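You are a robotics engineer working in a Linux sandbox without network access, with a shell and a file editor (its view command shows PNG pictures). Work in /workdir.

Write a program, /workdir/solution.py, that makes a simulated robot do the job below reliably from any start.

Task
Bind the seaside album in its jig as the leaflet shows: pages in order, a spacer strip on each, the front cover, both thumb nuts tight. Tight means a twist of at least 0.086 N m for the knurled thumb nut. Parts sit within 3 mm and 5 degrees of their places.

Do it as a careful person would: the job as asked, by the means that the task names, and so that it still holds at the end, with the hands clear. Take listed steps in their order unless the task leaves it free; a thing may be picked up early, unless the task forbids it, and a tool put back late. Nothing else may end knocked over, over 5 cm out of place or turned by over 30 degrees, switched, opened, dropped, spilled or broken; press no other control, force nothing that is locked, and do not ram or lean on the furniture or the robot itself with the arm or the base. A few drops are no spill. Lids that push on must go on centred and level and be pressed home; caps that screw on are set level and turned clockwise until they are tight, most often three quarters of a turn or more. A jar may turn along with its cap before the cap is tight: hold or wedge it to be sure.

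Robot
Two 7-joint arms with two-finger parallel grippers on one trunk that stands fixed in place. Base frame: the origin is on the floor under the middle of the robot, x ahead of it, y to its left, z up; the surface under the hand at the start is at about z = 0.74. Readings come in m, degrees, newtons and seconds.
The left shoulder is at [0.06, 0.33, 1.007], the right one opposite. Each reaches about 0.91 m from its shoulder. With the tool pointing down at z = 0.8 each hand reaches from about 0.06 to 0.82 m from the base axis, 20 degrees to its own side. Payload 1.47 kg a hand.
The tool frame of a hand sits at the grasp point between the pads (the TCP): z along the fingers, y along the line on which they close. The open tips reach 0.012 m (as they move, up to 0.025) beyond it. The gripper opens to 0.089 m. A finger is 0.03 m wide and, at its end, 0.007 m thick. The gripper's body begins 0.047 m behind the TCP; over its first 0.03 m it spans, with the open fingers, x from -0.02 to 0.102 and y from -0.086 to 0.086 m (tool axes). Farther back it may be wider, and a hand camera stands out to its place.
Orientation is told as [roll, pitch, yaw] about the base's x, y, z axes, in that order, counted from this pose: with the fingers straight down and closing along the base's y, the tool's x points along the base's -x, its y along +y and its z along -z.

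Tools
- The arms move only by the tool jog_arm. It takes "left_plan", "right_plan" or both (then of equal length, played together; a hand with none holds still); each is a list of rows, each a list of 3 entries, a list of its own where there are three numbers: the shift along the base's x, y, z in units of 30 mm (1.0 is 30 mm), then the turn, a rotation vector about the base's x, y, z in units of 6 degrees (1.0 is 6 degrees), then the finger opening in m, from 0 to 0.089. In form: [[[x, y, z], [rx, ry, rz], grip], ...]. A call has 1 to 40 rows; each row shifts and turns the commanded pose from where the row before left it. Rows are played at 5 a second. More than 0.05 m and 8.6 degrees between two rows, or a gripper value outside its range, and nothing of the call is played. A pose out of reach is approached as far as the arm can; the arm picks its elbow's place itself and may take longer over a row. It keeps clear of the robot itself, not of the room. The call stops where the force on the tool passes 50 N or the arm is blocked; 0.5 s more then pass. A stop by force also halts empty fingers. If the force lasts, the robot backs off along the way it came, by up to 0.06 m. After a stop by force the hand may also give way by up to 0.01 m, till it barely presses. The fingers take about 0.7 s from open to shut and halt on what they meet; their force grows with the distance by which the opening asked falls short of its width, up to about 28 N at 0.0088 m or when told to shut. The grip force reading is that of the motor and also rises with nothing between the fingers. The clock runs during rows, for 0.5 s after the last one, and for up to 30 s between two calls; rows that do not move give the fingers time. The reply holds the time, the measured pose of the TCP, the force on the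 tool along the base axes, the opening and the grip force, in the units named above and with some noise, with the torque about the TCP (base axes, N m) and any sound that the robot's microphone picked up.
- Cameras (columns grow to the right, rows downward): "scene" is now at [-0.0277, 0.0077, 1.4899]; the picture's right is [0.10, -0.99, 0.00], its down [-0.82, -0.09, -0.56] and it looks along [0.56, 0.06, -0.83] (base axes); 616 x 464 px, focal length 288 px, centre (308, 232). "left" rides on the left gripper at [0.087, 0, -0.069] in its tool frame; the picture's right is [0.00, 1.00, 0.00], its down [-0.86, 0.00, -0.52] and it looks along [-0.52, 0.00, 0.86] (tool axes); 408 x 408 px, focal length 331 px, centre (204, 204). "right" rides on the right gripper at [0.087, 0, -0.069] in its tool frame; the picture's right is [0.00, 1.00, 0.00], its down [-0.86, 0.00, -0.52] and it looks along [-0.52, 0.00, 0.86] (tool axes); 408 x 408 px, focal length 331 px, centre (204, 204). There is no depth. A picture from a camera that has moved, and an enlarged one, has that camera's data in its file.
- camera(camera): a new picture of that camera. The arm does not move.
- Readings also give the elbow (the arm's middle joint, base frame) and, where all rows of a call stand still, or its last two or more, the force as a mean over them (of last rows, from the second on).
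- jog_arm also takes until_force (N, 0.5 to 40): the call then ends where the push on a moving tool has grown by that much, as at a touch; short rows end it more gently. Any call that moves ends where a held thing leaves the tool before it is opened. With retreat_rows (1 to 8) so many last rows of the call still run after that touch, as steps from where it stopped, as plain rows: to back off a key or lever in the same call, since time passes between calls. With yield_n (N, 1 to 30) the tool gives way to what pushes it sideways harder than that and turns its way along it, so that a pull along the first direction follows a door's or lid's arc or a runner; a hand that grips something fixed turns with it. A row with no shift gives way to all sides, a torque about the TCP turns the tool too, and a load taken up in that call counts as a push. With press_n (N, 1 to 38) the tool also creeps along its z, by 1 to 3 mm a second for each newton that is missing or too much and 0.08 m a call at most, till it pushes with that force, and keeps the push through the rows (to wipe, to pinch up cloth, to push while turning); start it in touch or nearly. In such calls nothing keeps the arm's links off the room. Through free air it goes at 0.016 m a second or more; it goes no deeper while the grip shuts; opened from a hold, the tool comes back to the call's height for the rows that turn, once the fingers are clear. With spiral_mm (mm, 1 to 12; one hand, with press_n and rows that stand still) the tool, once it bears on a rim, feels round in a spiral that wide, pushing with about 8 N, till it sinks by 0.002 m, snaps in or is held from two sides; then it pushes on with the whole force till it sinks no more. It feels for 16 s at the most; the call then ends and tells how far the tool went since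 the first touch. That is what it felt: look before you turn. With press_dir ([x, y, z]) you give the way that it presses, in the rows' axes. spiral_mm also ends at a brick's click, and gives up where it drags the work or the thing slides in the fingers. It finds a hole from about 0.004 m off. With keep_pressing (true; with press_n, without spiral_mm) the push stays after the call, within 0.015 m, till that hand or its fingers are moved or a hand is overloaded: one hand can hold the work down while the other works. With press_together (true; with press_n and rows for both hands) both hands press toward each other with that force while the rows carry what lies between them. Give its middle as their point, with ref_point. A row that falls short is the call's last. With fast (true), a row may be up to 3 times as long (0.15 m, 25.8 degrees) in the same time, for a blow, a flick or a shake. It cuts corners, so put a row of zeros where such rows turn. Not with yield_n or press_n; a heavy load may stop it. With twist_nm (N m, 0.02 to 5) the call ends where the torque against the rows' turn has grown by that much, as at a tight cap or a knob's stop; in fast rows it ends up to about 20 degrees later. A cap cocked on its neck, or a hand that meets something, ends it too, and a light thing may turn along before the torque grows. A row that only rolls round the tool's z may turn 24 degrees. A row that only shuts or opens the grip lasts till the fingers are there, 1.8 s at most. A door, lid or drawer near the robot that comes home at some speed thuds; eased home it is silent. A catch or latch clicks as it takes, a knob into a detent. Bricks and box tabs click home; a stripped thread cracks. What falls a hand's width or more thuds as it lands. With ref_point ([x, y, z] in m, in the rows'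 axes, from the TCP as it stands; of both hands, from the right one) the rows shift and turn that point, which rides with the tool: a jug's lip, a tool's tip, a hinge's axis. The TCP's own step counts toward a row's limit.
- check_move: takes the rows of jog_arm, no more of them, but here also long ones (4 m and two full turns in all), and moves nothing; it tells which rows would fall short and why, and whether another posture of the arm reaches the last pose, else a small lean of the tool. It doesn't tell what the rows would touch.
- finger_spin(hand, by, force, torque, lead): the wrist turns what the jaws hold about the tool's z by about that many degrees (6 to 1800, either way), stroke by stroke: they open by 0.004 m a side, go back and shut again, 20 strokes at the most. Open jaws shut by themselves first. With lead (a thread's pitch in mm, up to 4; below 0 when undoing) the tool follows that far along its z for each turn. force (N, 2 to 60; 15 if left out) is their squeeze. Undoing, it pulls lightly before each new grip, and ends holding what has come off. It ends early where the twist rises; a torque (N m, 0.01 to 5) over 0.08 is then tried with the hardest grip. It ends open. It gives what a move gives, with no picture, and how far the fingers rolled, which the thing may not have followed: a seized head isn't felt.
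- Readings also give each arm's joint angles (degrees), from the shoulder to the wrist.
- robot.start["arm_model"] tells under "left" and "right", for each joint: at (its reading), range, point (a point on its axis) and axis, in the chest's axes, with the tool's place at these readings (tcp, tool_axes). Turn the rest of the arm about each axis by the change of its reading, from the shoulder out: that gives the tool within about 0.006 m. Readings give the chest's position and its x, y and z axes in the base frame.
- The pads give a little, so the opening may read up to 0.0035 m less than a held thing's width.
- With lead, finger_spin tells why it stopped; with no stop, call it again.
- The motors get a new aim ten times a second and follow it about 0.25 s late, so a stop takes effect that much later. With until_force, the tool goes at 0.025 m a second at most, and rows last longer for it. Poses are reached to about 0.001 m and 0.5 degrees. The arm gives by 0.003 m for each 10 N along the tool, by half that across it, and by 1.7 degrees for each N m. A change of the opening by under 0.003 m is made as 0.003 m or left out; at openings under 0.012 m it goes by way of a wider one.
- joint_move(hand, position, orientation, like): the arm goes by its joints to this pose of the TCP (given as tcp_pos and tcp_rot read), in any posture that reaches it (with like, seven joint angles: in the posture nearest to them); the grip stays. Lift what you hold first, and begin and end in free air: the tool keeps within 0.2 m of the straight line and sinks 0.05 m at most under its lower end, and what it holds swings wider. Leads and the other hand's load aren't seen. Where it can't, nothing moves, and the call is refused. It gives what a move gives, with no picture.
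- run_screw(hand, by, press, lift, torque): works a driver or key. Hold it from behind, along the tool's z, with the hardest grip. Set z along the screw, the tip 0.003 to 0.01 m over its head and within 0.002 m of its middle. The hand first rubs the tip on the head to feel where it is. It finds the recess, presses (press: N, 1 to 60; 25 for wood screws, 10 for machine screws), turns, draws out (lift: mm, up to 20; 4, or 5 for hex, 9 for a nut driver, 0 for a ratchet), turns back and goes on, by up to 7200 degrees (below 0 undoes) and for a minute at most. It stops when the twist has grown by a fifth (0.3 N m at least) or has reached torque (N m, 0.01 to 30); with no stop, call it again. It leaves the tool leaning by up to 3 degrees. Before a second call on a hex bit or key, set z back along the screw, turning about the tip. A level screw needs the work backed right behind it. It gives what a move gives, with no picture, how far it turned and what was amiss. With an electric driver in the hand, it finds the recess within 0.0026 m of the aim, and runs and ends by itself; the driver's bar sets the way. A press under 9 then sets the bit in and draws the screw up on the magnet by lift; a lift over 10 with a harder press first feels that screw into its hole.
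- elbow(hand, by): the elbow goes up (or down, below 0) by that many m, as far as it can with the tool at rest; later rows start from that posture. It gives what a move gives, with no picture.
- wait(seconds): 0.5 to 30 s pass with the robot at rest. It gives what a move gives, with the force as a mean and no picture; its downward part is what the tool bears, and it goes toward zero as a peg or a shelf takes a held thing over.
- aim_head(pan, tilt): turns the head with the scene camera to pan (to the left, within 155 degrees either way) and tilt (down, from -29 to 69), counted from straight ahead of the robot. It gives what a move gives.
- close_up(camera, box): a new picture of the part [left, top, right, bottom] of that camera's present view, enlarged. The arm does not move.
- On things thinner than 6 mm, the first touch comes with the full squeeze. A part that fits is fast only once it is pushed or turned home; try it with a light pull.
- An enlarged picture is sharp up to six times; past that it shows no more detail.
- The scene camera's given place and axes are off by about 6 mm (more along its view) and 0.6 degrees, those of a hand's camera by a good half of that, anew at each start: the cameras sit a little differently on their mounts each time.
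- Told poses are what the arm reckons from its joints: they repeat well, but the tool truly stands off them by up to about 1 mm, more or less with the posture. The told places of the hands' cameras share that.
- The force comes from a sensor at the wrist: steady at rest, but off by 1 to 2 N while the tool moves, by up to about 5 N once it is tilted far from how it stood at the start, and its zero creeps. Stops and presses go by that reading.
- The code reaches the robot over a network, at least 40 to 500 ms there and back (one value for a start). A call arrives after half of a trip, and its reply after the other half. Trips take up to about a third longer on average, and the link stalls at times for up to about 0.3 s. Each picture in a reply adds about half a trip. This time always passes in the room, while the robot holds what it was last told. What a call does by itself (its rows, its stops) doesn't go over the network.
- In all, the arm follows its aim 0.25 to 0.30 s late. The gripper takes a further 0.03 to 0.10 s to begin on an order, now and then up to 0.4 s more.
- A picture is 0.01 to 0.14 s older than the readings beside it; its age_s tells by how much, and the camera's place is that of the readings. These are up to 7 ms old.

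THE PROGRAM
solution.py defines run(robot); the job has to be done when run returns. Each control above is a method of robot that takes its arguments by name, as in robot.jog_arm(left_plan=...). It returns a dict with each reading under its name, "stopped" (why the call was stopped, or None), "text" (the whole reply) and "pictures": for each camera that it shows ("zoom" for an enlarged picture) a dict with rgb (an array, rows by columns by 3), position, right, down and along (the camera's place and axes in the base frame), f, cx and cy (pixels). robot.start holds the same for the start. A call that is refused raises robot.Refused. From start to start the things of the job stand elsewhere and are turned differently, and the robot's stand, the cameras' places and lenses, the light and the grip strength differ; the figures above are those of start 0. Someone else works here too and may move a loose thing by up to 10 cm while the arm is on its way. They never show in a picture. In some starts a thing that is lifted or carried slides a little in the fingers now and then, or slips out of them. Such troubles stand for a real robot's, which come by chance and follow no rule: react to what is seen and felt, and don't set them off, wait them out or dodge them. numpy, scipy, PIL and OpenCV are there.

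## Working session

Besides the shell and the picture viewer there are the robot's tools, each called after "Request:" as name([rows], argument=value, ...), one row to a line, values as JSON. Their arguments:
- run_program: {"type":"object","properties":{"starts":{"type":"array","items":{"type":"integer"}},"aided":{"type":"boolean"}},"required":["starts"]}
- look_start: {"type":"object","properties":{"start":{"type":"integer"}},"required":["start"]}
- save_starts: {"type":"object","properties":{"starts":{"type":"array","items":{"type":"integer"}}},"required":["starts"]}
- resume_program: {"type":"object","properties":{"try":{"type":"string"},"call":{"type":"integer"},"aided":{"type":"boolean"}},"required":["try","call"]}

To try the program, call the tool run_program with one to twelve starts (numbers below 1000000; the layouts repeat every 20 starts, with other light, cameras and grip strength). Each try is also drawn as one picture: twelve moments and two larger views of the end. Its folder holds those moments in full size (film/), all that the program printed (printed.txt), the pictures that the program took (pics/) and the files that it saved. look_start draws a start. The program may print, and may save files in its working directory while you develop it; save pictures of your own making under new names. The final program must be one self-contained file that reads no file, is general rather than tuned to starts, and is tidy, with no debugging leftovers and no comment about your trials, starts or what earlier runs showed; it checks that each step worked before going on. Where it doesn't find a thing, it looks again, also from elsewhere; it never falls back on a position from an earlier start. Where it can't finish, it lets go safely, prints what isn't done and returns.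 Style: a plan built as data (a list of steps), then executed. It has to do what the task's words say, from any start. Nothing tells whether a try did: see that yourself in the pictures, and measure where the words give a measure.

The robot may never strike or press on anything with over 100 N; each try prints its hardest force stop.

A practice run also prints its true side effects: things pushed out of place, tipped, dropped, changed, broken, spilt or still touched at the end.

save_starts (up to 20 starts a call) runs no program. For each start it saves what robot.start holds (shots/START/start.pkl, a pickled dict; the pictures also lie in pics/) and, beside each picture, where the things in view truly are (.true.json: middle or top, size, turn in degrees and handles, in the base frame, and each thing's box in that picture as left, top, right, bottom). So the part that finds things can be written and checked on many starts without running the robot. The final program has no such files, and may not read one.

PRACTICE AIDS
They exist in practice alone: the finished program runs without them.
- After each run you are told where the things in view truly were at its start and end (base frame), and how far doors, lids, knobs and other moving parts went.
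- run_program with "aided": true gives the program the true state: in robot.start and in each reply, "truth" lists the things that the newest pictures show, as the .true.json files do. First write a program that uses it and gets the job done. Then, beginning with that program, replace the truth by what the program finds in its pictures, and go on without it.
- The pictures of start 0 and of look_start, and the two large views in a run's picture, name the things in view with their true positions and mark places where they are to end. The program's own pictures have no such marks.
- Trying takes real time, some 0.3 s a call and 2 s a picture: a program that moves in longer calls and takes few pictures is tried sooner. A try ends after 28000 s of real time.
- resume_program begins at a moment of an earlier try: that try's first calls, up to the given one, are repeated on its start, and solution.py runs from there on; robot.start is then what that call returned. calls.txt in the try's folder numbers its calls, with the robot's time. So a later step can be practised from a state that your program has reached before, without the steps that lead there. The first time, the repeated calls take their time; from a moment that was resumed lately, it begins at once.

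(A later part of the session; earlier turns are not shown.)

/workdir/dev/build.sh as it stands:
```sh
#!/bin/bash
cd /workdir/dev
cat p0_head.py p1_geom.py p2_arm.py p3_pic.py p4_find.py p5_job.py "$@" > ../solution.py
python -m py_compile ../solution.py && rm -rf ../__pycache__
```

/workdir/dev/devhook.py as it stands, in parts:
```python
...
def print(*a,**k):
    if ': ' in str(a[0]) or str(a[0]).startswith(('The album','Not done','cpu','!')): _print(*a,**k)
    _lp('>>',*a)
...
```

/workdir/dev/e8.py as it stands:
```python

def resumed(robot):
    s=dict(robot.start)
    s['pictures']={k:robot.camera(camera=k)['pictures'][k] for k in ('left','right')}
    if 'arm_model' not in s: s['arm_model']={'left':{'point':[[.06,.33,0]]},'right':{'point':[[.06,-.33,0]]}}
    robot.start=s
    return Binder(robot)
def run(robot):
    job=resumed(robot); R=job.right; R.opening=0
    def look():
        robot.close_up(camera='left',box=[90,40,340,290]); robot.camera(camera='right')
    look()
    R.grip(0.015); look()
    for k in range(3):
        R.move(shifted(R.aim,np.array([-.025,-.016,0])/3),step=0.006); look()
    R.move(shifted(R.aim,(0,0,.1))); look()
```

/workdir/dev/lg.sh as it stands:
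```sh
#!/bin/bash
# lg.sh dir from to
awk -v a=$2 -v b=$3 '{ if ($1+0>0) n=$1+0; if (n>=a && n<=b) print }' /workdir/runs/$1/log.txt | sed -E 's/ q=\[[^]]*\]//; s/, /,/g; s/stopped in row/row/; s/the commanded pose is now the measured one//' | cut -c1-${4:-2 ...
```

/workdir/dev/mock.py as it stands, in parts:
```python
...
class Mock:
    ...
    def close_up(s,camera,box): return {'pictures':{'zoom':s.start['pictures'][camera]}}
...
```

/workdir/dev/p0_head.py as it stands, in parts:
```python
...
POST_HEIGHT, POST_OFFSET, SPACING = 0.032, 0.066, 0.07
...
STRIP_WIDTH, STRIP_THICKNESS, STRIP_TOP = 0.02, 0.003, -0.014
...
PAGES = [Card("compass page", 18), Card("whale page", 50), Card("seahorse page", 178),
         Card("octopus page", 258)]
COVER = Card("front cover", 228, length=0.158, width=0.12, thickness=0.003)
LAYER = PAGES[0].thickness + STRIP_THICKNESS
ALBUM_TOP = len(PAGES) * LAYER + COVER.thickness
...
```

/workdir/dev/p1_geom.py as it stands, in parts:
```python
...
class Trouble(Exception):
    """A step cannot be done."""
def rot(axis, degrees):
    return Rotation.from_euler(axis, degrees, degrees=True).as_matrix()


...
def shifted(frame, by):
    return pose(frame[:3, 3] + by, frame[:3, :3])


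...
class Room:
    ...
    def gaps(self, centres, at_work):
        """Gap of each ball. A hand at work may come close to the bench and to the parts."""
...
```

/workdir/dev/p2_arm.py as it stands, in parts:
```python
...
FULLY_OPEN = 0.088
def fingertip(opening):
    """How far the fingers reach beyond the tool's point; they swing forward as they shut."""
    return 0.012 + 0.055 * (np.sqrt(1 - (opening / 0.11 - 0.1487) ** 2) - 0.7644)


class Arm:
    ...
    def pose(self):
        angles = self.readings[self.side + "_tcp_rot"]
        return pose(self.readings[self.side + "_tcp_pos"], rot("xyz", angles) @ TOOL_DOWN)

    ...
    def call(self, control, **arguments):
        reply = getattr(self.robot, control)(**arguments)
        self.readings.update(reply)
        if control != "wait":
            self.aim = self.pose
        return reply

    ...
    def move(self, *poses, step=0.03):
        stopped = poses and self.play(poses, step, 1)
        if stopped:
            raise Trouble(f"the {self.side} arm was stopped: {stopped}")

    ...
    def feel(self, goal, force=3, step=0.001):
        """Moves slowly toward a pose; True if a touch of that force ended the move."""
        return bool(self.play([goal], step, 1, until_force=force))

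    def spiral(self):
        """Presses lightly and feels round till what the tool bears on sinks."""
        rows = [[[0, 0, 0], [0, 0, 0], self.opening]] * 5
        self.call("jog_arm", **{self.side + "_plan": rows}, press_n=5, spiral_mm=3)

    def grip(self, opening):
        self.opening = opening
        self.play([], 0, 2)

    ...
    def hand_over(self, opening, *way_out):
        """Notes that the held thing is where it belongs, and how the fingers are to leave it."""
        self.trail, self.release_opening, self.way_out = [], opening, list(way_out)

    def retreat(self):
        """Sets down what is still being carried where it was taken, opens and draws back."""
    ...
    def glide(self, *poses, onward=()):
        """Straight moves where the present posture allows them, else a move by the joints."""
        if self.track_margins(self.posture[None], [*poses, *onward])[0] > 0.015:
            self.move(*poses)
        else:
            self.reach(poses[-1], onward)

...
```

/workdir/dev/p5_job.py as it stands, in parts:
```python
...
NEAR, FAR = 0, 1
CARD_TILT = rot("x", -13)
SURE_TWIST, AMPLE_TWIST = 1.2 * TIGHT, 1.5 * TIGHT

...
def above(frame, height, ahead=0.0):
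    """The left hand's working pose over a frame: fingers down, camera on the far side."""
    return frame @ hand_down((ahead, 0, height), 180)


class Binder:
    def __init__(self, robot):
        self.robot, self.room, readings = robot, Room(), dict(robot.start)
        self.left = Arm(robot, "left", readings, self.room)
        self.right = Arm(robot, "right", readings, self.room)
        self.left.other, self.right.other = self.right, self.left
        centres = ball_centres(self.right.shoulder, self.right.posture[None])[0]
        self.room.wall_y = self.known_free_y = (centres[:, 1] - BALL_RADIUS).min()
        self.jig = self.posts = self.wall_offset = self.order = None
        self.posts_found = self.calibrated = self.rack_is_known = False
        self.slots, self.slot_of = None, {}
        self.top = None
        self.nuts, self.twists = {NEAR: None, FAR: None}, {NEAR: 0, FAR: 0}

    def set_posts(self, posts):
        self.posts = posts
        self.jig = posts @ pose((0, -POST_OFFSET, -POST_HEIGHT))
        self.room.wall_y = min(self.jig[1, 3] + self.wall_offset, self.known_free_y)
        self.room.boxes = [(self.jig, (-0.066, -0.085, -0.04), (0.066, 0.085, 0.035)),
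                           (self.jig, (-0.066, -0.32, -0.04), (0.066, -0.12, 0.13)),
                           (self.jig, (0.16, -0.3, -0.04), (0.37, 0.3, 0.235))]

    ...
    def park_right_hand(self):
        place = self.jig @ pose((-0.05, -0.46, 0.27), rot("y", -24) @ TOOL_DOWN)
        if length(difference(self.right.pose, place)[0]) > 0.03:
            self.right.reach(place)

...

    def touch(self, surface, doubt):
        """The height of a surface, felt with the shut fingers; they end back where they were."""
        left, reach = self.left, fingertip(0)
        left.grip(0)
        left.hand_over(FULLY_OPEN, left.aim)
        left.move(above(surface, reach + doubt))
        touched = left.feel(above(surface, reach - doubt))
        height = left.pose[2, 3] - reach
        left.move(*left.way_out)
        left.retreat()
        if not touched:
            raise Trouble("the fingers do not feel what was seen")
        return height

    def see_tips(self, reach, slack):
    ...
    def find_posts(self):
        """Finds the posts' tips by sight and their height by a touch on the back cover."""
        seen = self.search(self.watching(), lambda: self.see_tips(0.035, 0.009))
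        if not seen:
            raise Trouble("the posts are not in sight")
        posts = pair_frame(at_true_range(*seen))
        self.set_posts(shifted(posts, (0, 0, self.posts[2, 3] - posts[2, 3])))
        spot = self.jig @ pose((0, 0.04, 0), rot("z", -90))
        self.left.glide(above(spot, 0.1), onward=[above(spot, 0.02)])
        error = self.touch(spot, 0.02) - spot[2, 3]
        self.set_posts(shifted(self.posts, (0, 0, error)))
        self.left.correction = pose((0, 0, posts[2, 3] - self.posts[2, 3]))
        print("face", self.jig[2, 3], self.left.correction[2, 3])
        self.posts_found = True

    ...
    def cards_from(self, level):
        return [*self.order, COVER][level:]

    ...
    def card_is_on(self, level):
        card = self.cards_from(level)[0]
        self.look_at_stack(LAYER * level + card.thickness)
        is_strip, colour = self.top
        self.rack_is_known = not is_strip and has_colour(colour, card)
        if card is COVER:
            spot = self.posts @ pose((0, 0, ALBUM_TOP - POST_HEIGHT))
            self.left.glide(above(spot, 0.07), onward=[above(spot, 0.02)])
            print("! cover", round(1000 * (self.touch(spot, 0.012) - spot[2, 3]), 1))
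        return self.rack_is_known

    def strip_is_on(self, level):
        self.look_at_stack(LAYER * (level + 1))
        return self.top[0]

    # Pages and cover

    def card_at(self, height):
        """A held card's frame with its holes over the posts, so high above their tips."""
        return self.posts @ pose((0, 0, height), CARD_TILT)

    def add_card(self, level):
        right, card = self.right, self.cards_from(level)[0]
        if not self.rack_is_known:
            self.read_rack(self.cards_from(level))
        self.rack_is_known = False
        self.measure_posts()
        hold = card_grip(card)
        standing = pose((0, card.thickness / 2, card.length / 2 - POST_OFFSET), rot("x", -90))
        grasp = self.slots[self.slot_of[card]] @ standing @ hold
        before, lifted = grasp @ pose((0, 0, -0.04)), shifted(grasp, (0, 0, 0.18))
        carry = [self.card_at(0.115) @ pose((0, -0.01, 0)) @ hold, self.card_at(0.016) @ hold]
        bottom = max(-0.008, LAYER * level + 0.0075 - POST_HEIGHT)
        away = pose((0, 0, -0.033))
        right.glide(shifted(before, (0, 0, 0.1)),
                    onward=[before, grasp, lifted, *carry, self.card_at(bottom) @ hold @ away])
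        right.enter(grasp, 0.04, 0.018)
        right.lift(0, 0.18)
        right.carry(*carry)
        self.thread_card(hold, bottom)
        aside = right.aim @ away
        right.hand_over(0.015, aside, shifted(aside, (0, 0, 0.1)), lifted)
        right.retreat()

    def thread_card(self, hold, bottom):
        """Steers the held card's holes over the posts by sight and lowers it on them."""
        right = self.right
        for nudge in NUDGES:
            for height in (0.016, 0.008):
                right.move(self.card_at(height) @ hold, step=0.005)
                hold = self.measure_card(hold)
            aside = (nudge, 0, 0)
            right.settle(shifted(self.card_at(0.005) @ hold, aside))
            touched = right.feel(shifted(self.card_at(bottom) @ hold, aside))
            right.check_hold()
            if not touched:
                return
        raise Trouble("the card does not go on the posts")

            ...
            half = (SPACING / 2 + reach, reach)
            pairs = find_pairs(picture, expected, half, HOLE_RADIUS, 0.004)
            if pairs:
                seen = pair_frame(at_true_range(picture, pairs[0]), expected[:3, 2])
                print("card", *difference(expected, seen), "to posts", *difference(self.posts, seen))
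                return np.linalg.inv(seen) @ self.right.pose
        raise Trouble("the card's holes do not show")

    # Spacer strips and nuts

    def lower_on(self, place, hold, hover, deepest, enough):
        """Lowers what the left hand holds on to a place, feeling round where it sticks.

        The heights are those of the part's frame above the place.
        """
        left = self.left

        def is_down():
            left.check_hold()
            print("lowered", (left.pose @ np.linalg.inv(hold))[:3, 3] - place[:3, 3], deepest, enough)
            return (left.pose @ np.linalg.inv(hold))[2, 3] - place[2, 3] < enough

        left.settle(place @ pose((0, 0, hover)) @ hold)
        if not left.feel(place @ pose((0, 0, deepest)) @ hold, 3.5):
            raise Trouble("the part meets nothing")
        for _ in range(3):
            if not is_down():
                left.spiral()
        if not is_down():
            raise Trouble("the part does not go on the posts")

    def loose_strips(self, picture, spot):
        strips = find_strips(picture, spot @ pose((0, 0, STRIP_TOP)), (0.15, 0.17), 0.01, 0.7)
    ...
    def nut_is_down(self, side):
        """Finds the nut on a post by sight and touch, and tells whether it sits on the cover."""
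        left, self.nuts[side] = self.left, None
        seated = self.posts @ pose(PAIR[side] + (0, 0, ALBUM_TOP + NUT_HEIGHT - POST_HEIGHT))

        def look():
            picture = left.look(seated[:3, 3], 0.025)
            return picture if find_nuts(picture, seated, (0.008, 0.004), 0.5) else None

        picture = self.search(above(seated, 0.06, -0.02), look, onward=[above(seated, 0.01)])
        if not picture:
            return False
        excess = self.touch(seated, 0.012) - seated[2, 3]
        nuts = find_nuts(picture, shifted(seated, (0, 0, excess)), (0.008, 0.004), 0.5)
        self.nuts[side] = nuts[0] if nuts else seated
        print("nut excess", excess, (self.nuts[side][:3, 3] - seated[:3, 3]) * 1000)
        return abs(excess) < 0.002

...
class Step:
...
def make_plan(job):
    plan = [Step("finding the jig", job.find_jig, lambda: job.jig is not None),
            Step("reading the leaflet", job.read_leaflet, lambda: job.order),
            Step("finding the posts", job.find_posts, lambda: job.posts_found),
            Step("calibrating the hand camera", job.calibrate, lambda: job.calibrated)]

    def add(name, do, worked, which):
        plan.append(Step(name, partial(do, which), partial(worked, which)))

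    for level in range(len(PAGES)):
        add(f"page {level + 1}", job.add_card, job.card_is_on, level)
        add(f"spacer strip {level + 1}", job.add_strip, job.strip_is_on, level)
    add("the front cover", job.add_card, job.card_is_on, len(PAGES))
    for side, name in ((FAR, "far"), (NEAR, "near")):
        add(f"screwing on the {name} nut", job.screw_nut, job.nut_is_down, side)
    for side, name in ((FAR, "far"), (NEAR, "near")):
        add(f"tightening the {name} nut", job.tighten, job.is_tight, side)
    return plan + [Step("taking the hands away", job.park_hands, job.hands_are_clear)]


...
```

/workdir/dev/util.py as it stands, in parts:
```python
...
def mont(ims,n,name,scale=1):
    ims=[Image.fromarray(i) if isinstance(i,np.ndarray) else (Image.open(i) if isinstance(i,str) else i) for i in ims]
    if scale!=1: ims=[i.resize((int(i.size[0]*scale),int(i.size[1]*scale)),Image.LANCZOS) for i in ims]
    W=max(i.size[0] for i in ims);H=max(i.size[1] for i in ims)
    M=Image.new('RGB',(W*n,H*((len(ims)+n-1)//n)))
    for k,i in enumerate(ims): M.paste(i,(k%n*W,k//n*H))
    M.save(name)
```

```bash
cd /workdir/dev; python -c "
from util import *
import glob
f=sorted(glob.glob('/workdir/runs/022_start2015/p*.png'))[2:]
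mont(f[0::2][:3]+f[1::2][:3]+f[0::2][3:]+f[1::2][3:],3,'/workdir/view/a.png',0.9)
"
```

```text
(no output)
```

View /workdir/view/a.png

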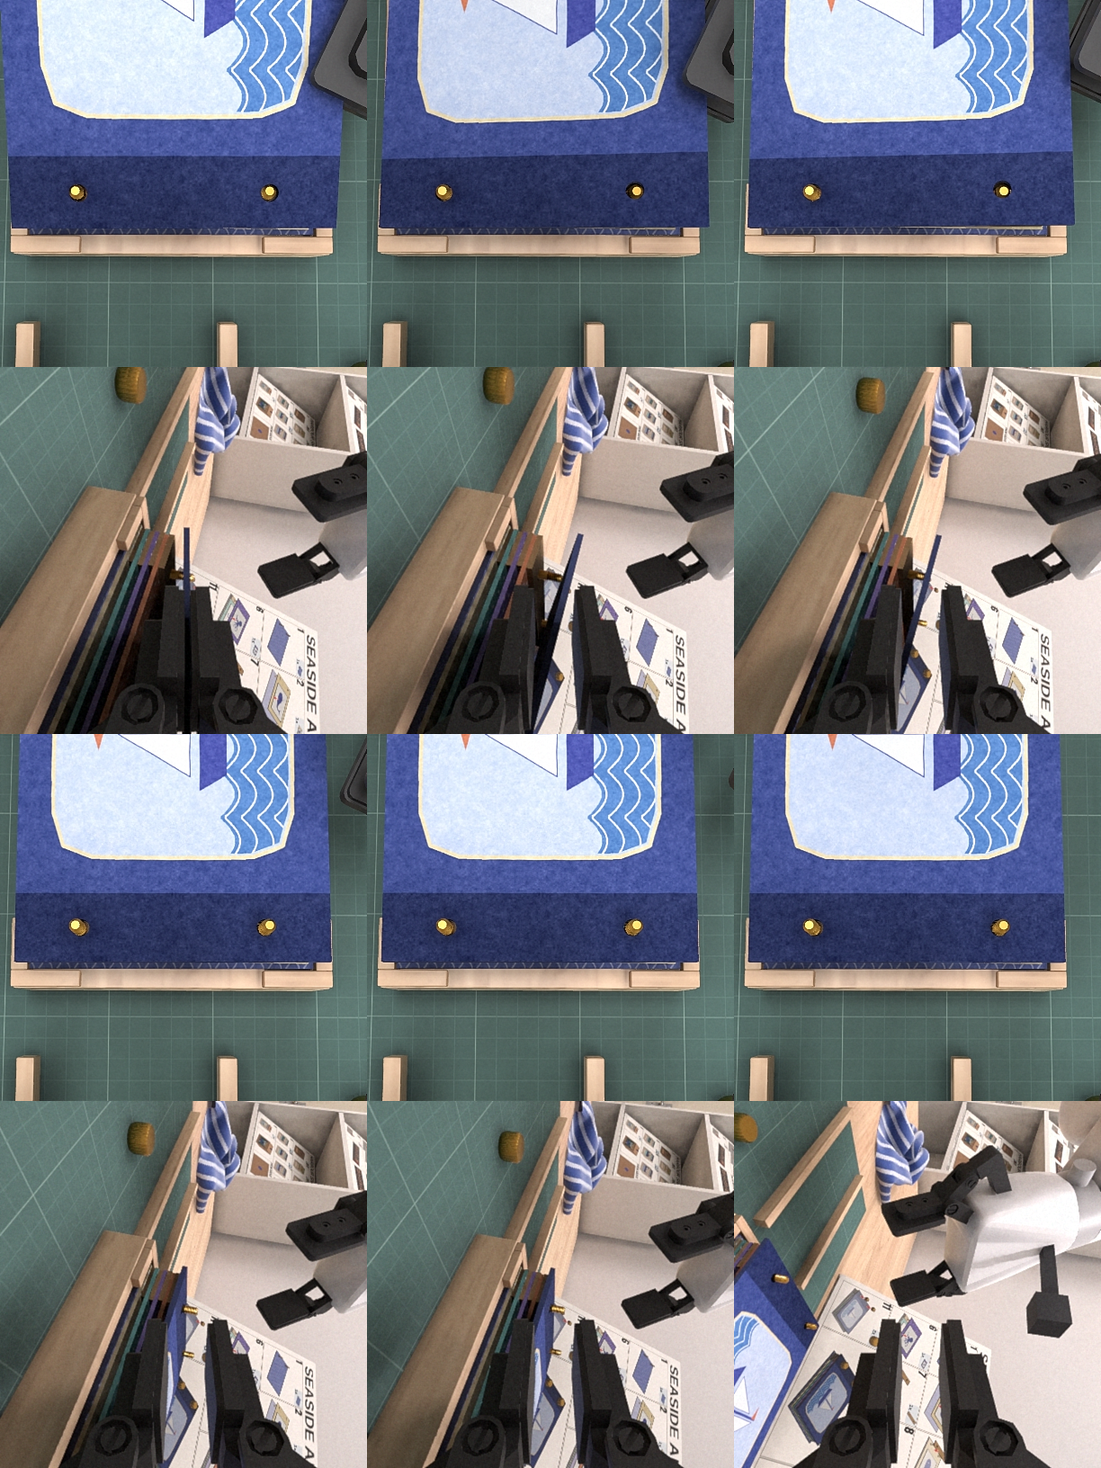

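```bash
cd /workdir/dev; python - <<'EOF'
s=open('e8.py').read().split('def run')[0]
s+='''def run(robot):
    job=resumed(robot); R=job.right; R.opening=0
    def look():
        robot.close_up(camera='left',box=[190,110,320,240])
    z0=R.pose[2,3]
    t=R.feel(shifted(R.aim,(0,0,-.005)),3,0.0005); print('! held',t,R.pose[2,3]-z0); look()
    R.grip(0.015); R.call('wait',seconds=1); print('! open',R.pose[2,3]-z0,R.readings['right_wrist_force'],R.width); look()
    t=R.feel(shifted(R.aim,(0,0,-.008)),3,0.0005); print('! open',t,R.pose[2,3]-z0); look()
    R.move(shifted(R.aim,np.array([-.025,-.016,0.0005])),step=0.006); look()
'''
open('e8.py','w').write(s)
EOF
./build.sh e8.py devhook.py
```

```text
(no output)
```

Request:
resume_program(try="021_start2015", call=234)

```text
start 2015: the program ran to its end; ended at 398 s after 11 calls; force stops 0; side effects: none; picture: runs/023_start2015/film.png
truly, at the start (base frame, m): whale album page middle [0.65, -0.19, 0.825], turned 90.0 degrees; spacer strip middle [0.67, 0.17, 0.762], turned -90.0 degrees; seahorse album page middle [0.65, -0.102, 0.825], turned 90.0 degrees; spacer strip middle [0.67, 0.222, 0.762], turned -90.0 degrees; octopus album page middle [0.65, -0.234, 0.825], turned 90.0 degrees; spacer strip middle [0.67, 0.274, 0.762], turned -90.0 degrees; compass album page middle [0.65, -0.146, 0.825], turned 90.0 degrees; spacer strip middle [0.67, 0.326, 0.762], turned -90.0 degrees; album front cover middle [0.65, -0.279, 0.828], turned 90.0 degrees; knurled thumb nut middle [0.559, 0.175, 0.755], turned -103.0 degrees; knurled thumb nut middle [0.545, 0.27, 0.755], turned 90.0 degrees; album back cover middle [0.65, 0.03, 0.792], turned -90.0 degrees; album project board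 middle [0.63, 0.03, 0.76], turned -90.0 degrees
truly, at the end (base frame, m): whale album page middle [0.648, 0.03, 0.78], turned -91.0 degrees; spacer strip middle [0.651, 0.096, 0.781], turned -90.0 degrees; seahorse album page middle [0.65, 0.03, 0.785], turned -89.0 degrees; spacer strip middle [0.65, 0.095, 0.786], turned -90.0 degrees; octopus album page middle [0.651, 0.03, 0.79], turned -89.0 degrees; spacer strip middle [0.651, 0.096, 0.791], turned -90.0 degrees; compass album page middle [0.652, 0.03, 0.794], turned -89.0 degrees; spacer strip middle [0.651, 0.095, 0.796], turned -90.0 degrees; album front cover middle [0.65, 0.029, 0.8], turned -89.0 degrees; knurled thumb nut middle [0.559, 0.175, 0.755], turned -103.0 degrees; album project board middle [0.63, 0.03, 0.76], turned -90.0 degrees; album back cover middle [0.65, 0.03, 0.792], turned -90.0 degrees; album leaflet middle [0.912, 0.034, 0.873], turned -90.0 degrees; cotton cloth middle [0.798, 0.569, 0.759], its own corners [[0.869, 0.681, 0.755], [0.773, 0.645, 0.741], [0.664, 0.637, 0.741], [0.844, 0.463, 0.741]], 31% lying open
! held False -0.005299999999999971
! open -0.005599999999999938 [0.5, -0.1, 0.6] 0.0147
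! open False -0.013699999999999934
cpu 0.8
```

```bash
cd /workdir/dev; python -c "
from util import *
import glob
f=sorted(glob.glob('/workdir/runs/023_start2015/p*.png'))[2:]
mont(f,4,'/workdir/view/a.png',0.8)
"
```

```text
(no output)
```

View /workdir/view/a.png

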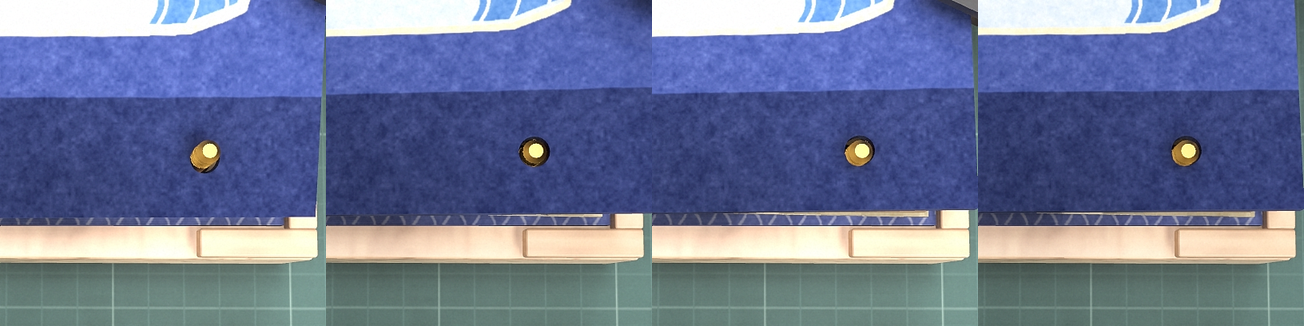

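```bash
cd /workdir; dev/lg.sh 023_start2015 1 20; cd dev; python -c "
from util import *
import glob
print(glob.glob('/workdir/runs/023_start2015/film/*'))
mont(['/workdir/runs/022_start2015/p004.png','/workdir/runs/022_start2015/p007.png'],2,'/workdir/view/a.png',1.6)
"; ls /workdir/runs/022_start2015/
```

```text
1 camera left 
2 camera right 
3 jog_a r t=387.7 p=[0.5794,0.0425,0.8126] r=[78.2,-5.4,-23.0] F=[0.1,0.1,1.6] T=[0.07,-0.05,0.03] w=0.0029 g=24.5 {'until_force': 3}  
>> ! held False -0.005299999999999971
4 close_up left [190,110,320,240]
5 jog_a r t=389.2 p=[0.5792,0.042,0.8123] r=[78.1,-4.9,-23.0] F=[0.6,0.0,0.6] T=[-0.03,-0.04,0.01] w=0.0147 g=0.0   
6 wait l t=390.9 p=[0.6503,0.1607,0.873] r=[0.3,35.2,90.0] F=[0.0,-0.6,-0.2] T=[0.03,0.04,0.01] w=0.0876 g=0.1 {'seconds': 1}  
>> ! open -0.005599999999999938 [0.5,-0.1,0.6] 0.0147
7 close_up left [190,110,320,240]
8 jog_a r t=395.5 p=[0.5792,0.0418,0.8042] r=[78.2,-5.0,-23.0] F=[0.5,0.1,2.9] T=[-0.03,-0.07,-0.05] w=0.0152 g=0.0 {'until_force': 3}  
>> ! open False -0.013699999999999934
9 close_up left [190,110,320,240]
10 jog_a r t=397.7 p=[0.5543,0.0261,0.8045] r=[78.1,-4.9,-23.0] F=[0.3,-0.1,0.2] T=[-0.01,-0.05,-0.02] w=0.0147 g=0.1   
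11 close_up left [190,110,320,240]
>> cpu 0.8
['/workdir/runs/023_start2015/film/11_398s.png', '/workdir/runs/023_start2015/film/02_381s.png', '/workdir/runs/023_start2015/film/07_398s.png', '/workdir/runs/023_start2015/film/10_398s.png', '/workdir/runs/023_start2015/film/09_398s.png', '/workdir/runs/023_start2015/film/06_398s.png', '/workdir/runs/023_start2015/film/01_381s.png', '/workdir/runs/023_start2015/film/04_381s.png', '/workdir/runs/023_start2015/film/08_398s.png', '/workdir/runs/023_start2015/film/05_381s.png', '/workdir/runs/023_start2015/film/03_381s.png', '/workdir/runs/023_start2015/film/00_381s.png']
calls.txt
film
film.png
log.txt
p001.json
p001.png
p002.json
p002.png
p003.json
p003.png
p004.json
p004.png
p006.json
p006.png
p007.json
p007.png
p009.json
p009.png
p010.json
p010.png
p012.json
p012.png
p013.json
p013.png
p015.json
p015.png
p016.json
p016.png
p018.json
p018.png
p019.json
p019.png
pics
printed.txt
solution.py
```

View /workdir/view/a.png

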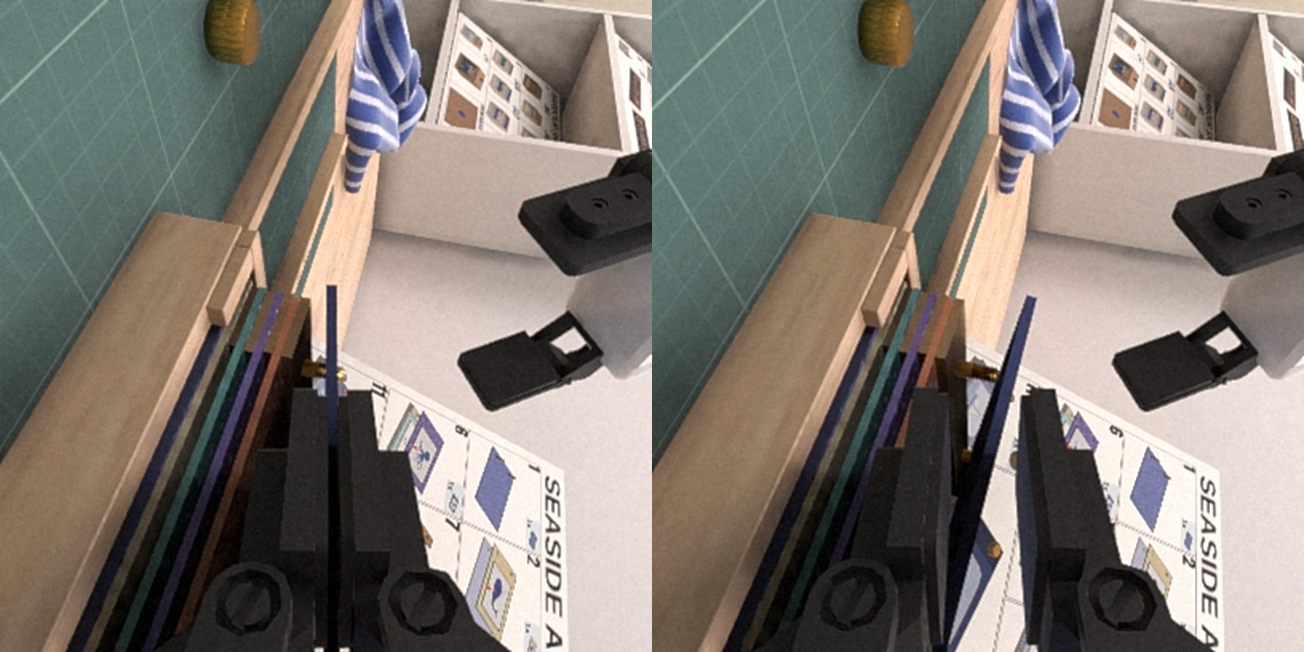

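```bash
cd /workdir/dev; python - <<'EOF'
s=open('e8.py').read().split('def run')[0]
s+='''def run(robot):
    job=resumed(robot); R=job.right; L=job.left; R.opening=0.015
    job.wall_offset=-.64; job.set_posts(pose((.65,.096,.81)))
    R.move(shifted(R.aim,(0,0,.1))); job.park_right_hand()
    spot = job.posts @ pose((0, 0, ALBUM_TOP - POST_HEIGHT))
    L.glide(above(spot, 0.07), onward=[above(spot, 0.02)])
    L.look()
    for k in range(2):
        print("! cover", round(1000 * (job.touch(spot, 0.012) - spot[2, 3]), 1))
    L.grip(0); L.move(above(spot,fingertip(0)+.008)); L.feel(above(spot,fingertip(0)-.008))
    for k in range(2):
        L.spiral(); print('! after',L.readings['time'],L.pose[:3,3],L.pose[2,3]-fingertip(0)-spot[2,3],L.readings['stopped'])
    L.move(above(spot, 0.07)); L.look()
    print("! cover", round(1000 * (job.touch(spot, 0.012) - spot[2, 3]), 1))
'''
open('e8.py','w').write(s)
EOF
./build.sh e8.py devhook.py
```

```text
(no output)
```

Request:
resume_program(try="023_start2015", call=11)

```text
start 2015: the program crashed; ended at 41 s after 12 calls; force stops 0; side effects: none; picture: runs/024_start2015/film.png
truly, at the start (base frame, m): whale album page middle [0.65, -0.19, 0.825], turned 90.0 degrees; spacer strip middle [0.67, 0.17, 0.762], turned -90.0 degrees; seahorse album page middle [0.65, -0.102, 0.825], turned 90.0 degrees; spacer strip middle [0.67, 0.222, 0.762], turned -90.0 degrees; octopus album page middle [0.65, -0.234, 0.825], turned 90.0 degrees; spacer strip middle [0.67, 0.274, 0.762], turned -90.0 degrees; compass album page middle [0.65, -0.146, 0.825], turned 90.0 degrees; spacer strip middle [0.67, 0.326, 0.762], turned -90.0 degrees; album front cover middle [0.65, -0.279, 0.828], turned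 90.0 degrees; knurled thumb nut middle [0.559, 0.175, 0.755], turned -103.0 degrees; knurled thumb nut middle [0.545, 0.27, 0.755], turned 90.0 degrees; album back cover middle [0.65, 0.03, 0.792], turned -90.0 degrees; album project board middle [0.63, 0.03, 0.76], turned -90.0 degrees
truly, at the end (base frame, m): whale album page middle [0.65, -0.19, 0.825], turned 90.0 degrees; spacer strip middle [0.67, 0.17, 0.762], turned -90.0 degrees; seahorse album page middle [0.65, -0.102, 0.825], turned 90.0 degrees; spacer strip middle [0.67, 0.222, 0.762], turned -90.0 degrees; octopus album page middle [0.65, -0.234, 0.825], turned 90.0 degrees; spacer strip middle [0.67, 0.274, 0.762], turned -90.0 degrees; compass album page middle [0.65, -0.146, 0.825], turned 90.0 degrees; spacer strip middle [0.67, 0.326, 0.762], turned -90.0 degrees; album front cover middle [0.65, -0.279, 0.828], turned 90.0 degrees; knurled thumb nut middle [0.559, 0.175, 0.755], turned -103.0 degrees; album back cover middle [0.65, 0.031, 0.792], turned -90.0 degrees; album project board middle [0.63, 0.03, 0.76], turned -90.0 degrees; album leaflet middle [0.912, 0.034, 0.873], turned -90.0 degrees
cpu 0.4
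Traceback (most recent call last):
  File "solution.py", line 1405, in run
    try: _run(_Log(robot))
         ~~~~^^^^^^^^^^^^^
  File "solution.py", line 1353, in run
    print("! cover", round(1000 * (job.touch(spot, 0.012) - spot[2, 3]), 1))
                                   ~~~~~~~~~^^^^^^^^^^^^^
  File "solution.py", line 908, in touch
    raise Trouble("the fingers do not feel what was seen")
<run_path>.Trouble: the fingers do not feel what was seen
```

```bash
cd /workdir; tail -3 runs/023_start2015/calls.txt | cut -c1-160
```

```text
243 395.6 s close_up
244 397.7 s jog_arm
245 397.8 s close_up
```

Request:
resume_program(try="023_start2015", call=245)

```text
start 2015: the program ran to its end; ended at 481 s after 32 calls; force stops 0; side effects: none; picture: runs/025_start2015/film.png
truly, at the start (base frame, m): whale album page middle [0.65, -0.19, 0.825], turned 90.0 degrees; spacer strip middle [0.67, 0.17, 0.762], turned -90.0 degrees; seahorse album page middle [0.65, -0.102, 0.825], turned 90.0 degrees; spacer strip middle [0.67, 0.222, 0.762], turned -90.0 degrees; octopus album page middle [0.65, -0.234, 0.825], turned 90.0 degrees; spacer strip middle [0.67, 0.274, 0.762], turned -90.0 degrees; compass album page middle [0.65, -0.146, 0.825], turned 90.0 degrees; spacer strip middle [0.67, 0.326, 0.762], turned -90.0 degrees; album front cover middle [0.65, -0.279, 0.828], turned 90.0 degrees; knurled thumb nut middle [0.559, 0.175, 0.755], turned -103.0 degrees; knurled thumb nut middle [0.545, 0.27, 0.755], turned 90.0 degrees; album back cover middle [0.65, 0.03, 0.792], turned -90.0 degrees; album project board middle [0.63, 0.03, 0.76], turned -90.0 degrees
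truly, at the end (base frame, m): whale album page middle [0.649, 0.031, 0.78], turned -91.0 degrees; spacer strip middle [0.651, 0.097, 0.781], turned -90.0 degrees; seahorse album page middle [0.65, 0.031, 0.785], turned -89.0 degrees; octopus album page middle [0.652, 0.031, 0.79], turned -89.0 degrees; spacer strip middle [0.651, 0.096, 0.796], turned -90.0 degrees; album front cover middle [0.651, 0.03, 0.798], turned -90.0 degrees; knurled thumb nut middle [0.559, 0.175, 0.755], turned -103.0 degrees; album back cover middle [0.651, 0.031, 0.792], turned -90.0 degrees; album project board middle [0.63, 0.03, 0.76], turned -90.0 degrees; album leaflet middle [0.912, 0.034, 0.873], turned -90.0 degrees
! cover 2.8
! cover 2.8
! after 451.9 [0.6483 0.1002 0.8245] -0.0008465294685378044 None
! after 468.8 [0.6512 0.1034 0.8244] -0.0009465294685377934 None
! cover -0.7
cpu 1.0
```

```bash
cd /workdir/dev; python - <<'EOF'
def sub(f,a,b):
    s=open(f).read(); assert s.count(a)==1,(f,a,s.count(a)); open(f,'w').write(s.replace(a,b))
f='p5_job.py'
sub(f,'''        if card is COVER:
            spot = self.posts @ pose((0, 0, ALBUM_TOP - POST_HEIGHT))
            self.left.glide(above(spot, 0.07), onward=[above(spot, 0.02)])
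            print("! cover", round(1000 * (self.touch(spot, 0.012) - spot[2, 3]), 1))
''','')
sub(f,'''    def touch(self, surface, doubt):
        """The height of a surface, felt with the shut fingers; they end back where they were."""
        left, reach = self.left, fingertip(0)
        left.grip(0)
        left.hand_over(FULLY_OPEN, left.aim)
        left.move(above(surface, reach + doubt))
        touched = left.feel(above(surface, reach - doubt))
        height = left.pose[2, 3] - reach
        left.move(*left.way_out)
        left.retreat()
        if not touched:
            raise Trouble("the fingers do not feel what was seen")
        return height
''','''    def touch(self, surface, doubt, rub_above=np.inf):
        """How much too high a surface lies, felt with the shut fingers, which then go back.

        What lies higher than `rub_above` is first rubbed, so that it slips down.
        """
        left, level = self.left, above(surface, fingertip(0))
        left.grip(0)
        left.hand_over(FULLY_OPEN, left.aim)
        left.move(shifted(level, (0, 0, doubt)))
        touched = left.feel(shifted(level, (0, 0, -doubt)))
        if touched and left.pose[2, 3] - level[2, 3] > rub_above:
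            print("! rubbing", left.pose[2, 3] - level[2, 3])
            left.spiral()
        excess = left.pose[2, 3] - level[2, 3]
        left.move(shifted(left.aim, (0, 0, doubt - excess)), *left.way_out)
        left.retreat()
        if not touched:
            raise Trouble("the fingers do not feel what was seen")
        return excess
''')
sub(f,'''        error = self.touch(spot, 0.02) - spot[2, 3]
        self.set_posts(shifted(self.posts, (0, 0, error)))
''','''        self.set_posts(shifted(self.posts, (0, 0, self.touch(spot, 0.02))))
''')
sub(f,'excess = self.touch(seated, 0.012) - seated[2, 3]','excess = self.touch(seated, 0.012)')
sub(f,'''        bottom = max(-0.008, LAYER * level + 0.0075 - POST_HEIGHT)
        away = pose((0, 0, -0.033))
        right.glide(shifted(before, (0, 0, 0.1)),
                    onward=[before, grasp, lifted, *carry, self.card_at(bottom) @ hold @ away])
''','''        # The fingers leave level, straight away from the far post, so as not to swing the card.
        aside = shifted(self.card_at(THREADED) @ hold, self.posts[:3, :3] @ (-0.025, -0.016, 0))
        right.glide(shifted(before, (0, 0, 0.1)), onward=[before, grasp, lifted, *carry, aside])
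''')
sub(f,'''        self.thread_card(hold, bottom)
        aside = right.aim @ away
''','''        self.thread_card(hold)
''')
sub(f,'def thread_card(self, hold, bottom):','def thread_card(self, hold):')
sub(f,'self.card_at(bottom) @ hold, aside))','self.card_at(THREADED) @ hold, aside))')
sub(f,'''CARD_TILT = rot("x", -13)
''','''CARD_TILT, THREADED, SEATED = rot("x", -13), -0.008, 0.0013
''')
sub(f,'''    # Spacer strips and nuts
''','''    def seat_card(self, level):
        """Feels whether a card hangs on the posts, and rubs it down if so."""
        depth = POST_HEIGHT - LAYER * level - self.cards_from(level)[0].thickness
        spot = self.posts @ pose((0, 0, -depth))
        self.left.glide(above(self.posts, 0.06), onward=[above(spot, 0.02)])
        self.gaps[level] = self.touch(spot, depth + 0.004, rub_above=SEATED)
        print("gap", self.gaps[level])

    def card_is_down(self, level):
        return self.gaps.get(level, np.inf) < SEATED

    # Spacer strips and nuts
''')
sub(f,'''        self.top = None
        self.nuts,''','''        self.top, self.gaps = None, {}
        self.nuts,''')
sub(f,'''        add(f"spacer strip {level + 1}",''','''        add(f"seating page {level + 1}", job.seat_card, job.card_is_down, level)
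        add(f"spacer strip {level + 1}",''')
sub(f,'''    for side, name in ((FAR, "far"), (NEAR, "near")):
        add(f"screwing''','''    add("seating the front cover", job.seat_card, job.card_is_down, len(PAGES))
    for side, name in ((FAR, "far"), (NEAR, "near")):
        add(f"screwing''')
EOF
./build.sh devhook.py; awk '/== screwing on the far/{c++} c>=1' ../runs/021_start1026/log.txt | sed -E 's/ q=\[[^]]*\]//; s/, /,/g' | grep -vE "^[0-9]+ (close_up|camera)" | grep -E ">>|finge|STOP" | cut -c1-330; for s in 2012 2015 1026 2023; do grep -E ">> top" ../runs/021_start$s/log.txt | awk -F']' '{printf "%s ", substr($3,1,6)}'; echo; grep -E ">> lowered" ../runs/021_start$s/log.txt | awk '{print}' | sed -E 's/.*\[(.*)\].*/\1/' | awk '{printf "(%.1f %.1f %.1f) ", $1*1000,$2*1000,$3*1000}'; echo; done
```

```text
>> == screwing on the far nut
>> nut at [0.2954 0.2401 0.7618] [0.2953 0.2394 0.7618]
>> nut [-0.372  -0.8731  0.    ] post [[-0.1979 -0.0327  0.    ]]
273 jog_a l t=425.4 p=[0.4362,0.1459,0.8325] r=[-0.1,-0.1,-179.8] F=[1.1,0.6,0.6] T=[-0.1,0.14,0.01] w=0.0183 g=27.7 {'until_force': 3.5} STOP stopped in row 11 (left hand): touch 
>> lowered [0.0002 0.0001 0.0083] 0.004999999999999999 0.009999999999999998
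>> lowered [0.0002 0.0001 0.0083] 0.004999999999999999 0.009999999999999998
>> lowered [0.0002 0.0001 0.0083] 0.004999999999999999 0.009999999999999998
>> lowered [0.0002 0.0001 0.0083] 0.004999999999999999 0.009999999999999998
274 finge l t=485.6 p=[0.4349,0.1463,0.8296] r=[0.0,-0.2,-0.5] F=[1.0,0.3,0.4] T=[-0.04,0.15,0.01] w=0.0285 g=0.1 {'by': 1080,'lead': 0.7,'torque': 0.129}  ['fingers rolled: 1080.0','strokes: 7']
275 finge l t=553.4 p=[0.4343,0.1465,0.8273] r=[-0.3,-0.7,-1.1] F=[1.2,0.5,0.1] T=[-0.08,0.18,0.0] w=0.0285 g=0.1 {'by': 1080,'lead': 0.7,'torque': 0.129}  ['fingers rolled: 1080.0','strokes: 7']
276 finge l t=572.5 p=[0.4341,0.1465,0.8272] r=[0.1,0.7,160.9] F=[1.1,0.8,0.0] T=[-0.12,0.16,0.0] w=0.0276 g=0.0 {'by': 1080,'lead': 0.7,'torque': 0.129} STOP the twist at the wrist rose to the torque asked for ['fingers rolled: 10.0','strokes: 2']
284 jog_a l t=584.1 p=[0.4355,0.1445,0.8381] r=[0.1,0.1,-179.8] F=[1.1,0.5,0.4] T=[-0.09,0.15,0.01] w=0.0 g=21.5 {'until_force': 3} STOP stopped in row 14 (left hand): touch 
>> nut excess -1.1102230246251565e-16 [-0.3014  0.6309 -0.    ]
>> == screwing on the near nut
>> nut at [0.2962 0.3206 0.7618] [0.2955 0.3197 0.7618]
>> nut [-0.2329 -1.0227  0.0004] post [[-0.8838 -0.0547  0.    ]]
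304 jog_a l t=611.6 p=[0.3649,0.1463,0.8333] r=[0.1,0.0,-179.8] F=[1.7,0.5,0.3] T=[-0.12,0.1,0.0] w=0.0183 g=27.6 {'until_force': 3.5} STOP stopped in row 12 (left hand): touch 
>> lowered [0.0004 0.0002 0.0084] 0.004999999999999999 0.009999999999999998
>> lowered [0.0004 0.0002 0.0084] 0.004999999999999999 0.009999999999999998
>> lowered [0.0004 0.0002 0.0084] 0.004999999999999999 0.009999999999999998
>> lowered [0.0004 0.0002 0.0084] 0.004999999999999999 0.009999999999999998
305 finge l t=670.9 p=[0.3643,0.1455,0.8297] r=[0.4,-0.3,-0.2] F=[1.1,0.5,-0.4] T=[-0.09,0.15,0.0] w=0.0285 g=0.0 {'by': 1080,'lead': 0.7,'torque': 0.129}  ['fingers rolled: 1080.0','strokes: 7']
306 finge l t=745.5 p=[0.3652,0.1465,0.8267] r=[-0.4,-1.0,57.9] F=[1.0,0.5,-0.3] T=[-0.08,0.14,0.01] w=0.0288 g=0.1 {'by': 1080,'lead': 0.7,'torque': 0.129} STOP the twist at the wrist rose to the torque asked for ['fingers rolled: 1033.0','strokes: 8']
314 jog_a l t=759.6 p=[0.3651,0.1444,0.8379] r=[0.0,-0.1,179.9] F=[0.8,0.5,0.2] T=[-0.09,0.14,0.01] w=0.0 g=22.0 {'until_force': 3} STOP stopped in row 15 (left hand): touch 
>> nut excess -0.000200000000000089 [ 0.3204  0.3896 -0.2   ]
>> == tightening the far nut
322 jog_a l t=771.1 p=[0.4351,0.1451,0.8381] r=[0.0,-0.1,-179.7] F=[1.0,0.8,0.2] T=[-0.15,0.11,0.01] w=0.0 g=21.8 {'until_force': 3} STOP stopped in row 14 (left hand): touch 
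>> nut excess -1.1102230246251565e-16 [ 0.3395 -0.4266 -0.    ]
>> ! twist [0.01 0.01 0.01 0.01 0.01] [0.   0.07 0.03 0.02 0.11 0.17] 0.14
>> == tightening the near nut
351 jog_a l t=807.0 p=[0.3656,0.1447,0.838] r=[-0.1,0.2,179.8] F=[1.1,0.9,0.3] T=[-0.14,0.16,0.02] w=0.0 g=22.0 {'until_force': 3} STOP stopped in row 16 (left hand): touch 
>> nut excess -0.00010000000000010001 [ 0.3382  0.5038 -0.1   ]
>> ! twist [0.02 0.02 0.02 0.02 0.02] [0.   0.12 0.08 0.07 0.01 0.   0.14 0.18] 0.16
>> == taking the hands away
>> The album is bound; its nuts bore twists of 0.160 and 0.140 N m.
>> cpu 12.7
 0.004  0.216  0.003  0.999  0.004  0.844  0.006  0.240 
(0.1 0.7 -5.7) (-0.8 -1.4 -22.9) (-0.8 -1.4 -22.9) (-0.8 -1.4 -22.9) (0.3 -0.4 -17.7) (0.3 -0.4 -17.7) (0.3 -0.4 -17.7) (0.3 -0.4 -17.7) (0.1 -0.6 -13.3) (0.1 -0.6 -13.3) (0.1 -0.6 -13.3) (0.1 -0.6 -13.3) (1.0 -0.2 -9.0) (1.0 -0.2 -9.0) (1.0 -0.2 -9.0) (1.0 -0.2 -9.0) 
 0.002  0.214  0.009  0.985  0.003  0.841  0.004  0.241 
(-0.0 0.0 -22.7) (-0.0 0.0 -22.7) (-0.0 0.0 -22.7) (-0.0 0.0 -22.7) (0.1 0.1 -17.9) (0.1 0.1 -17.9) (0.1 0.1 -17.9) (0.1 0.1 -17.9) (0.2 -0.1 -5.7) (0.6 0.6 -13.6) (0.6 0.6 -13.6) (0.6 0.6 -13.6) (0.5 0.0 -5.3) (0.5 0.0 -5.3) (0.5 0.0 -5.3) (0.5 0.0 -5.3) 
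 0.003  0.217  0.002  0.987  0.004  0.830  0.003  0.237  0.006 
(-0.4 0.1 -22.6) (-0.4 0.1 -22.6) (-0.4 0.1 -22.6) (-0.4 0.1 -22.6) (0.6 0.1 1.4) (-0.6 1.3 -18.4) (-0.6 1.3 -18.4) (-0.6 1.3 -18.4) (-0.1 0.2 1.7) (-0.6 0.4 -13.7) (-0.6 0.4 -13.7) (-0.6 0.4 -13.7) (0.1 -0.6 -7.5) (0.1 -0.6 -7.5) (0.1 -0.6 -7.5) (0.1 -0.6 -7.5) (0.2 0.1 8.3) (0.2 0.1 8.3) (0.2 0.1 8.3) (0.2 0.1 8.3) (0.4 0.2 8.4) (0.4 0.2 8.4) (0.4 0.2 8.4) (0.4 0.2 8.4) 
 0.002  0.222  0.002  0.996  0.001  0.856  0.000  0.246 
(-0.6 -0.4 -6.8) (0.7 2.0 -22.7) (0.7 2.0 -22.7) (0.7 2.0 -22.7) (0.2 -0.7 -6.2) (0.7 1.7 -17.7) (0.7 1.7 -17.7) (0.7 1.7 -17.7) (0.1 -1.0 1.0) (0.3 -0.2 -6.6) (-2.1 1.6 -13.9) (-2.1 1.6 -13.9) (-0.1 -0.5 -8.3) (-0.1 -0.5 -8.3) (-0.1 -0.5 -8.3) (-0.1 -0.5 -8.3) 
```

```bash
cd /workdir/dev; python - <<'EOF'
def sub(f,a,b):
    s=open(f).read(); assert s.count(a)==1,(f,a,s.count(a)); open(f,'w').write(s.replace(a,b))
f='p5_job.py'
s=open(f).read()
a=s.index('    def seat_card('); b=s.index('    # Spacer strips and nuts')
open(f,'w').write(s[:a]+s[b:])
sub(f,'''    # Pages and cover
''','''    def seat_layer(self, height):
        """Feels whether the top layer hangs on the posts, and rubs it down to its height if so."""
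        depth = POST_HEIGHT - height
        spot = self.posts @ pose((0, 0, -depth))
        self.left.glide(above(self.posts, 0.06), onward=[above(spot, 0.02)])
        self.gaps[height] = self.touch(spot, depth + 0.005, rub_above=SEATED)
        print("gap", self.gaps[height])

    def layer_is_down(self, height):
        return self.gaps.get(height, np.inf) < SEATED

    # Pages and cover
''')
s=open(f).read()
a=s.index('    for level in range(len(PAGES)):\n        add('); b=s.index('    for side, name in ((FAR, "far"), (NEAR, "near")):\n        add(f"screwing')
open(f,'w').write(s[:a]+'''    def add_layer(name, do, worked, level, height):
        add(name, do, worked, level)
        add(f"seating {name}", job.seat_layer, job.layer_is_down, height)

    for level, page in enumerate(PAGES):
        top = LAYER * level + page.thickness
        add_layer(f"page {level + 1}", job.add_card, job.card_is_on, level, top)
        add_layer(f"strip {level + 1}", job.add_strip, job.strip_is_on, level, top + STRIP_THICKNESS)
    add_layer("the front cover", job.add_card, job.card_is_on, len(PAGES), ALBUM_TOP)
'''+s[b:])
sub(f,'''        for _ in range(3):
            if not is_down():
                left.spiral()
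        if not is_down():
            raise Trouble("the part does not go on the posts")
''','''        for _ in range(3):
            if is_down():
                return
            left.spiral()
        if not is_down():
            raise Trouble("the part does not go on the posts")
''')
EOF
./build.sh devhook.py
```

```text
(no output)
```

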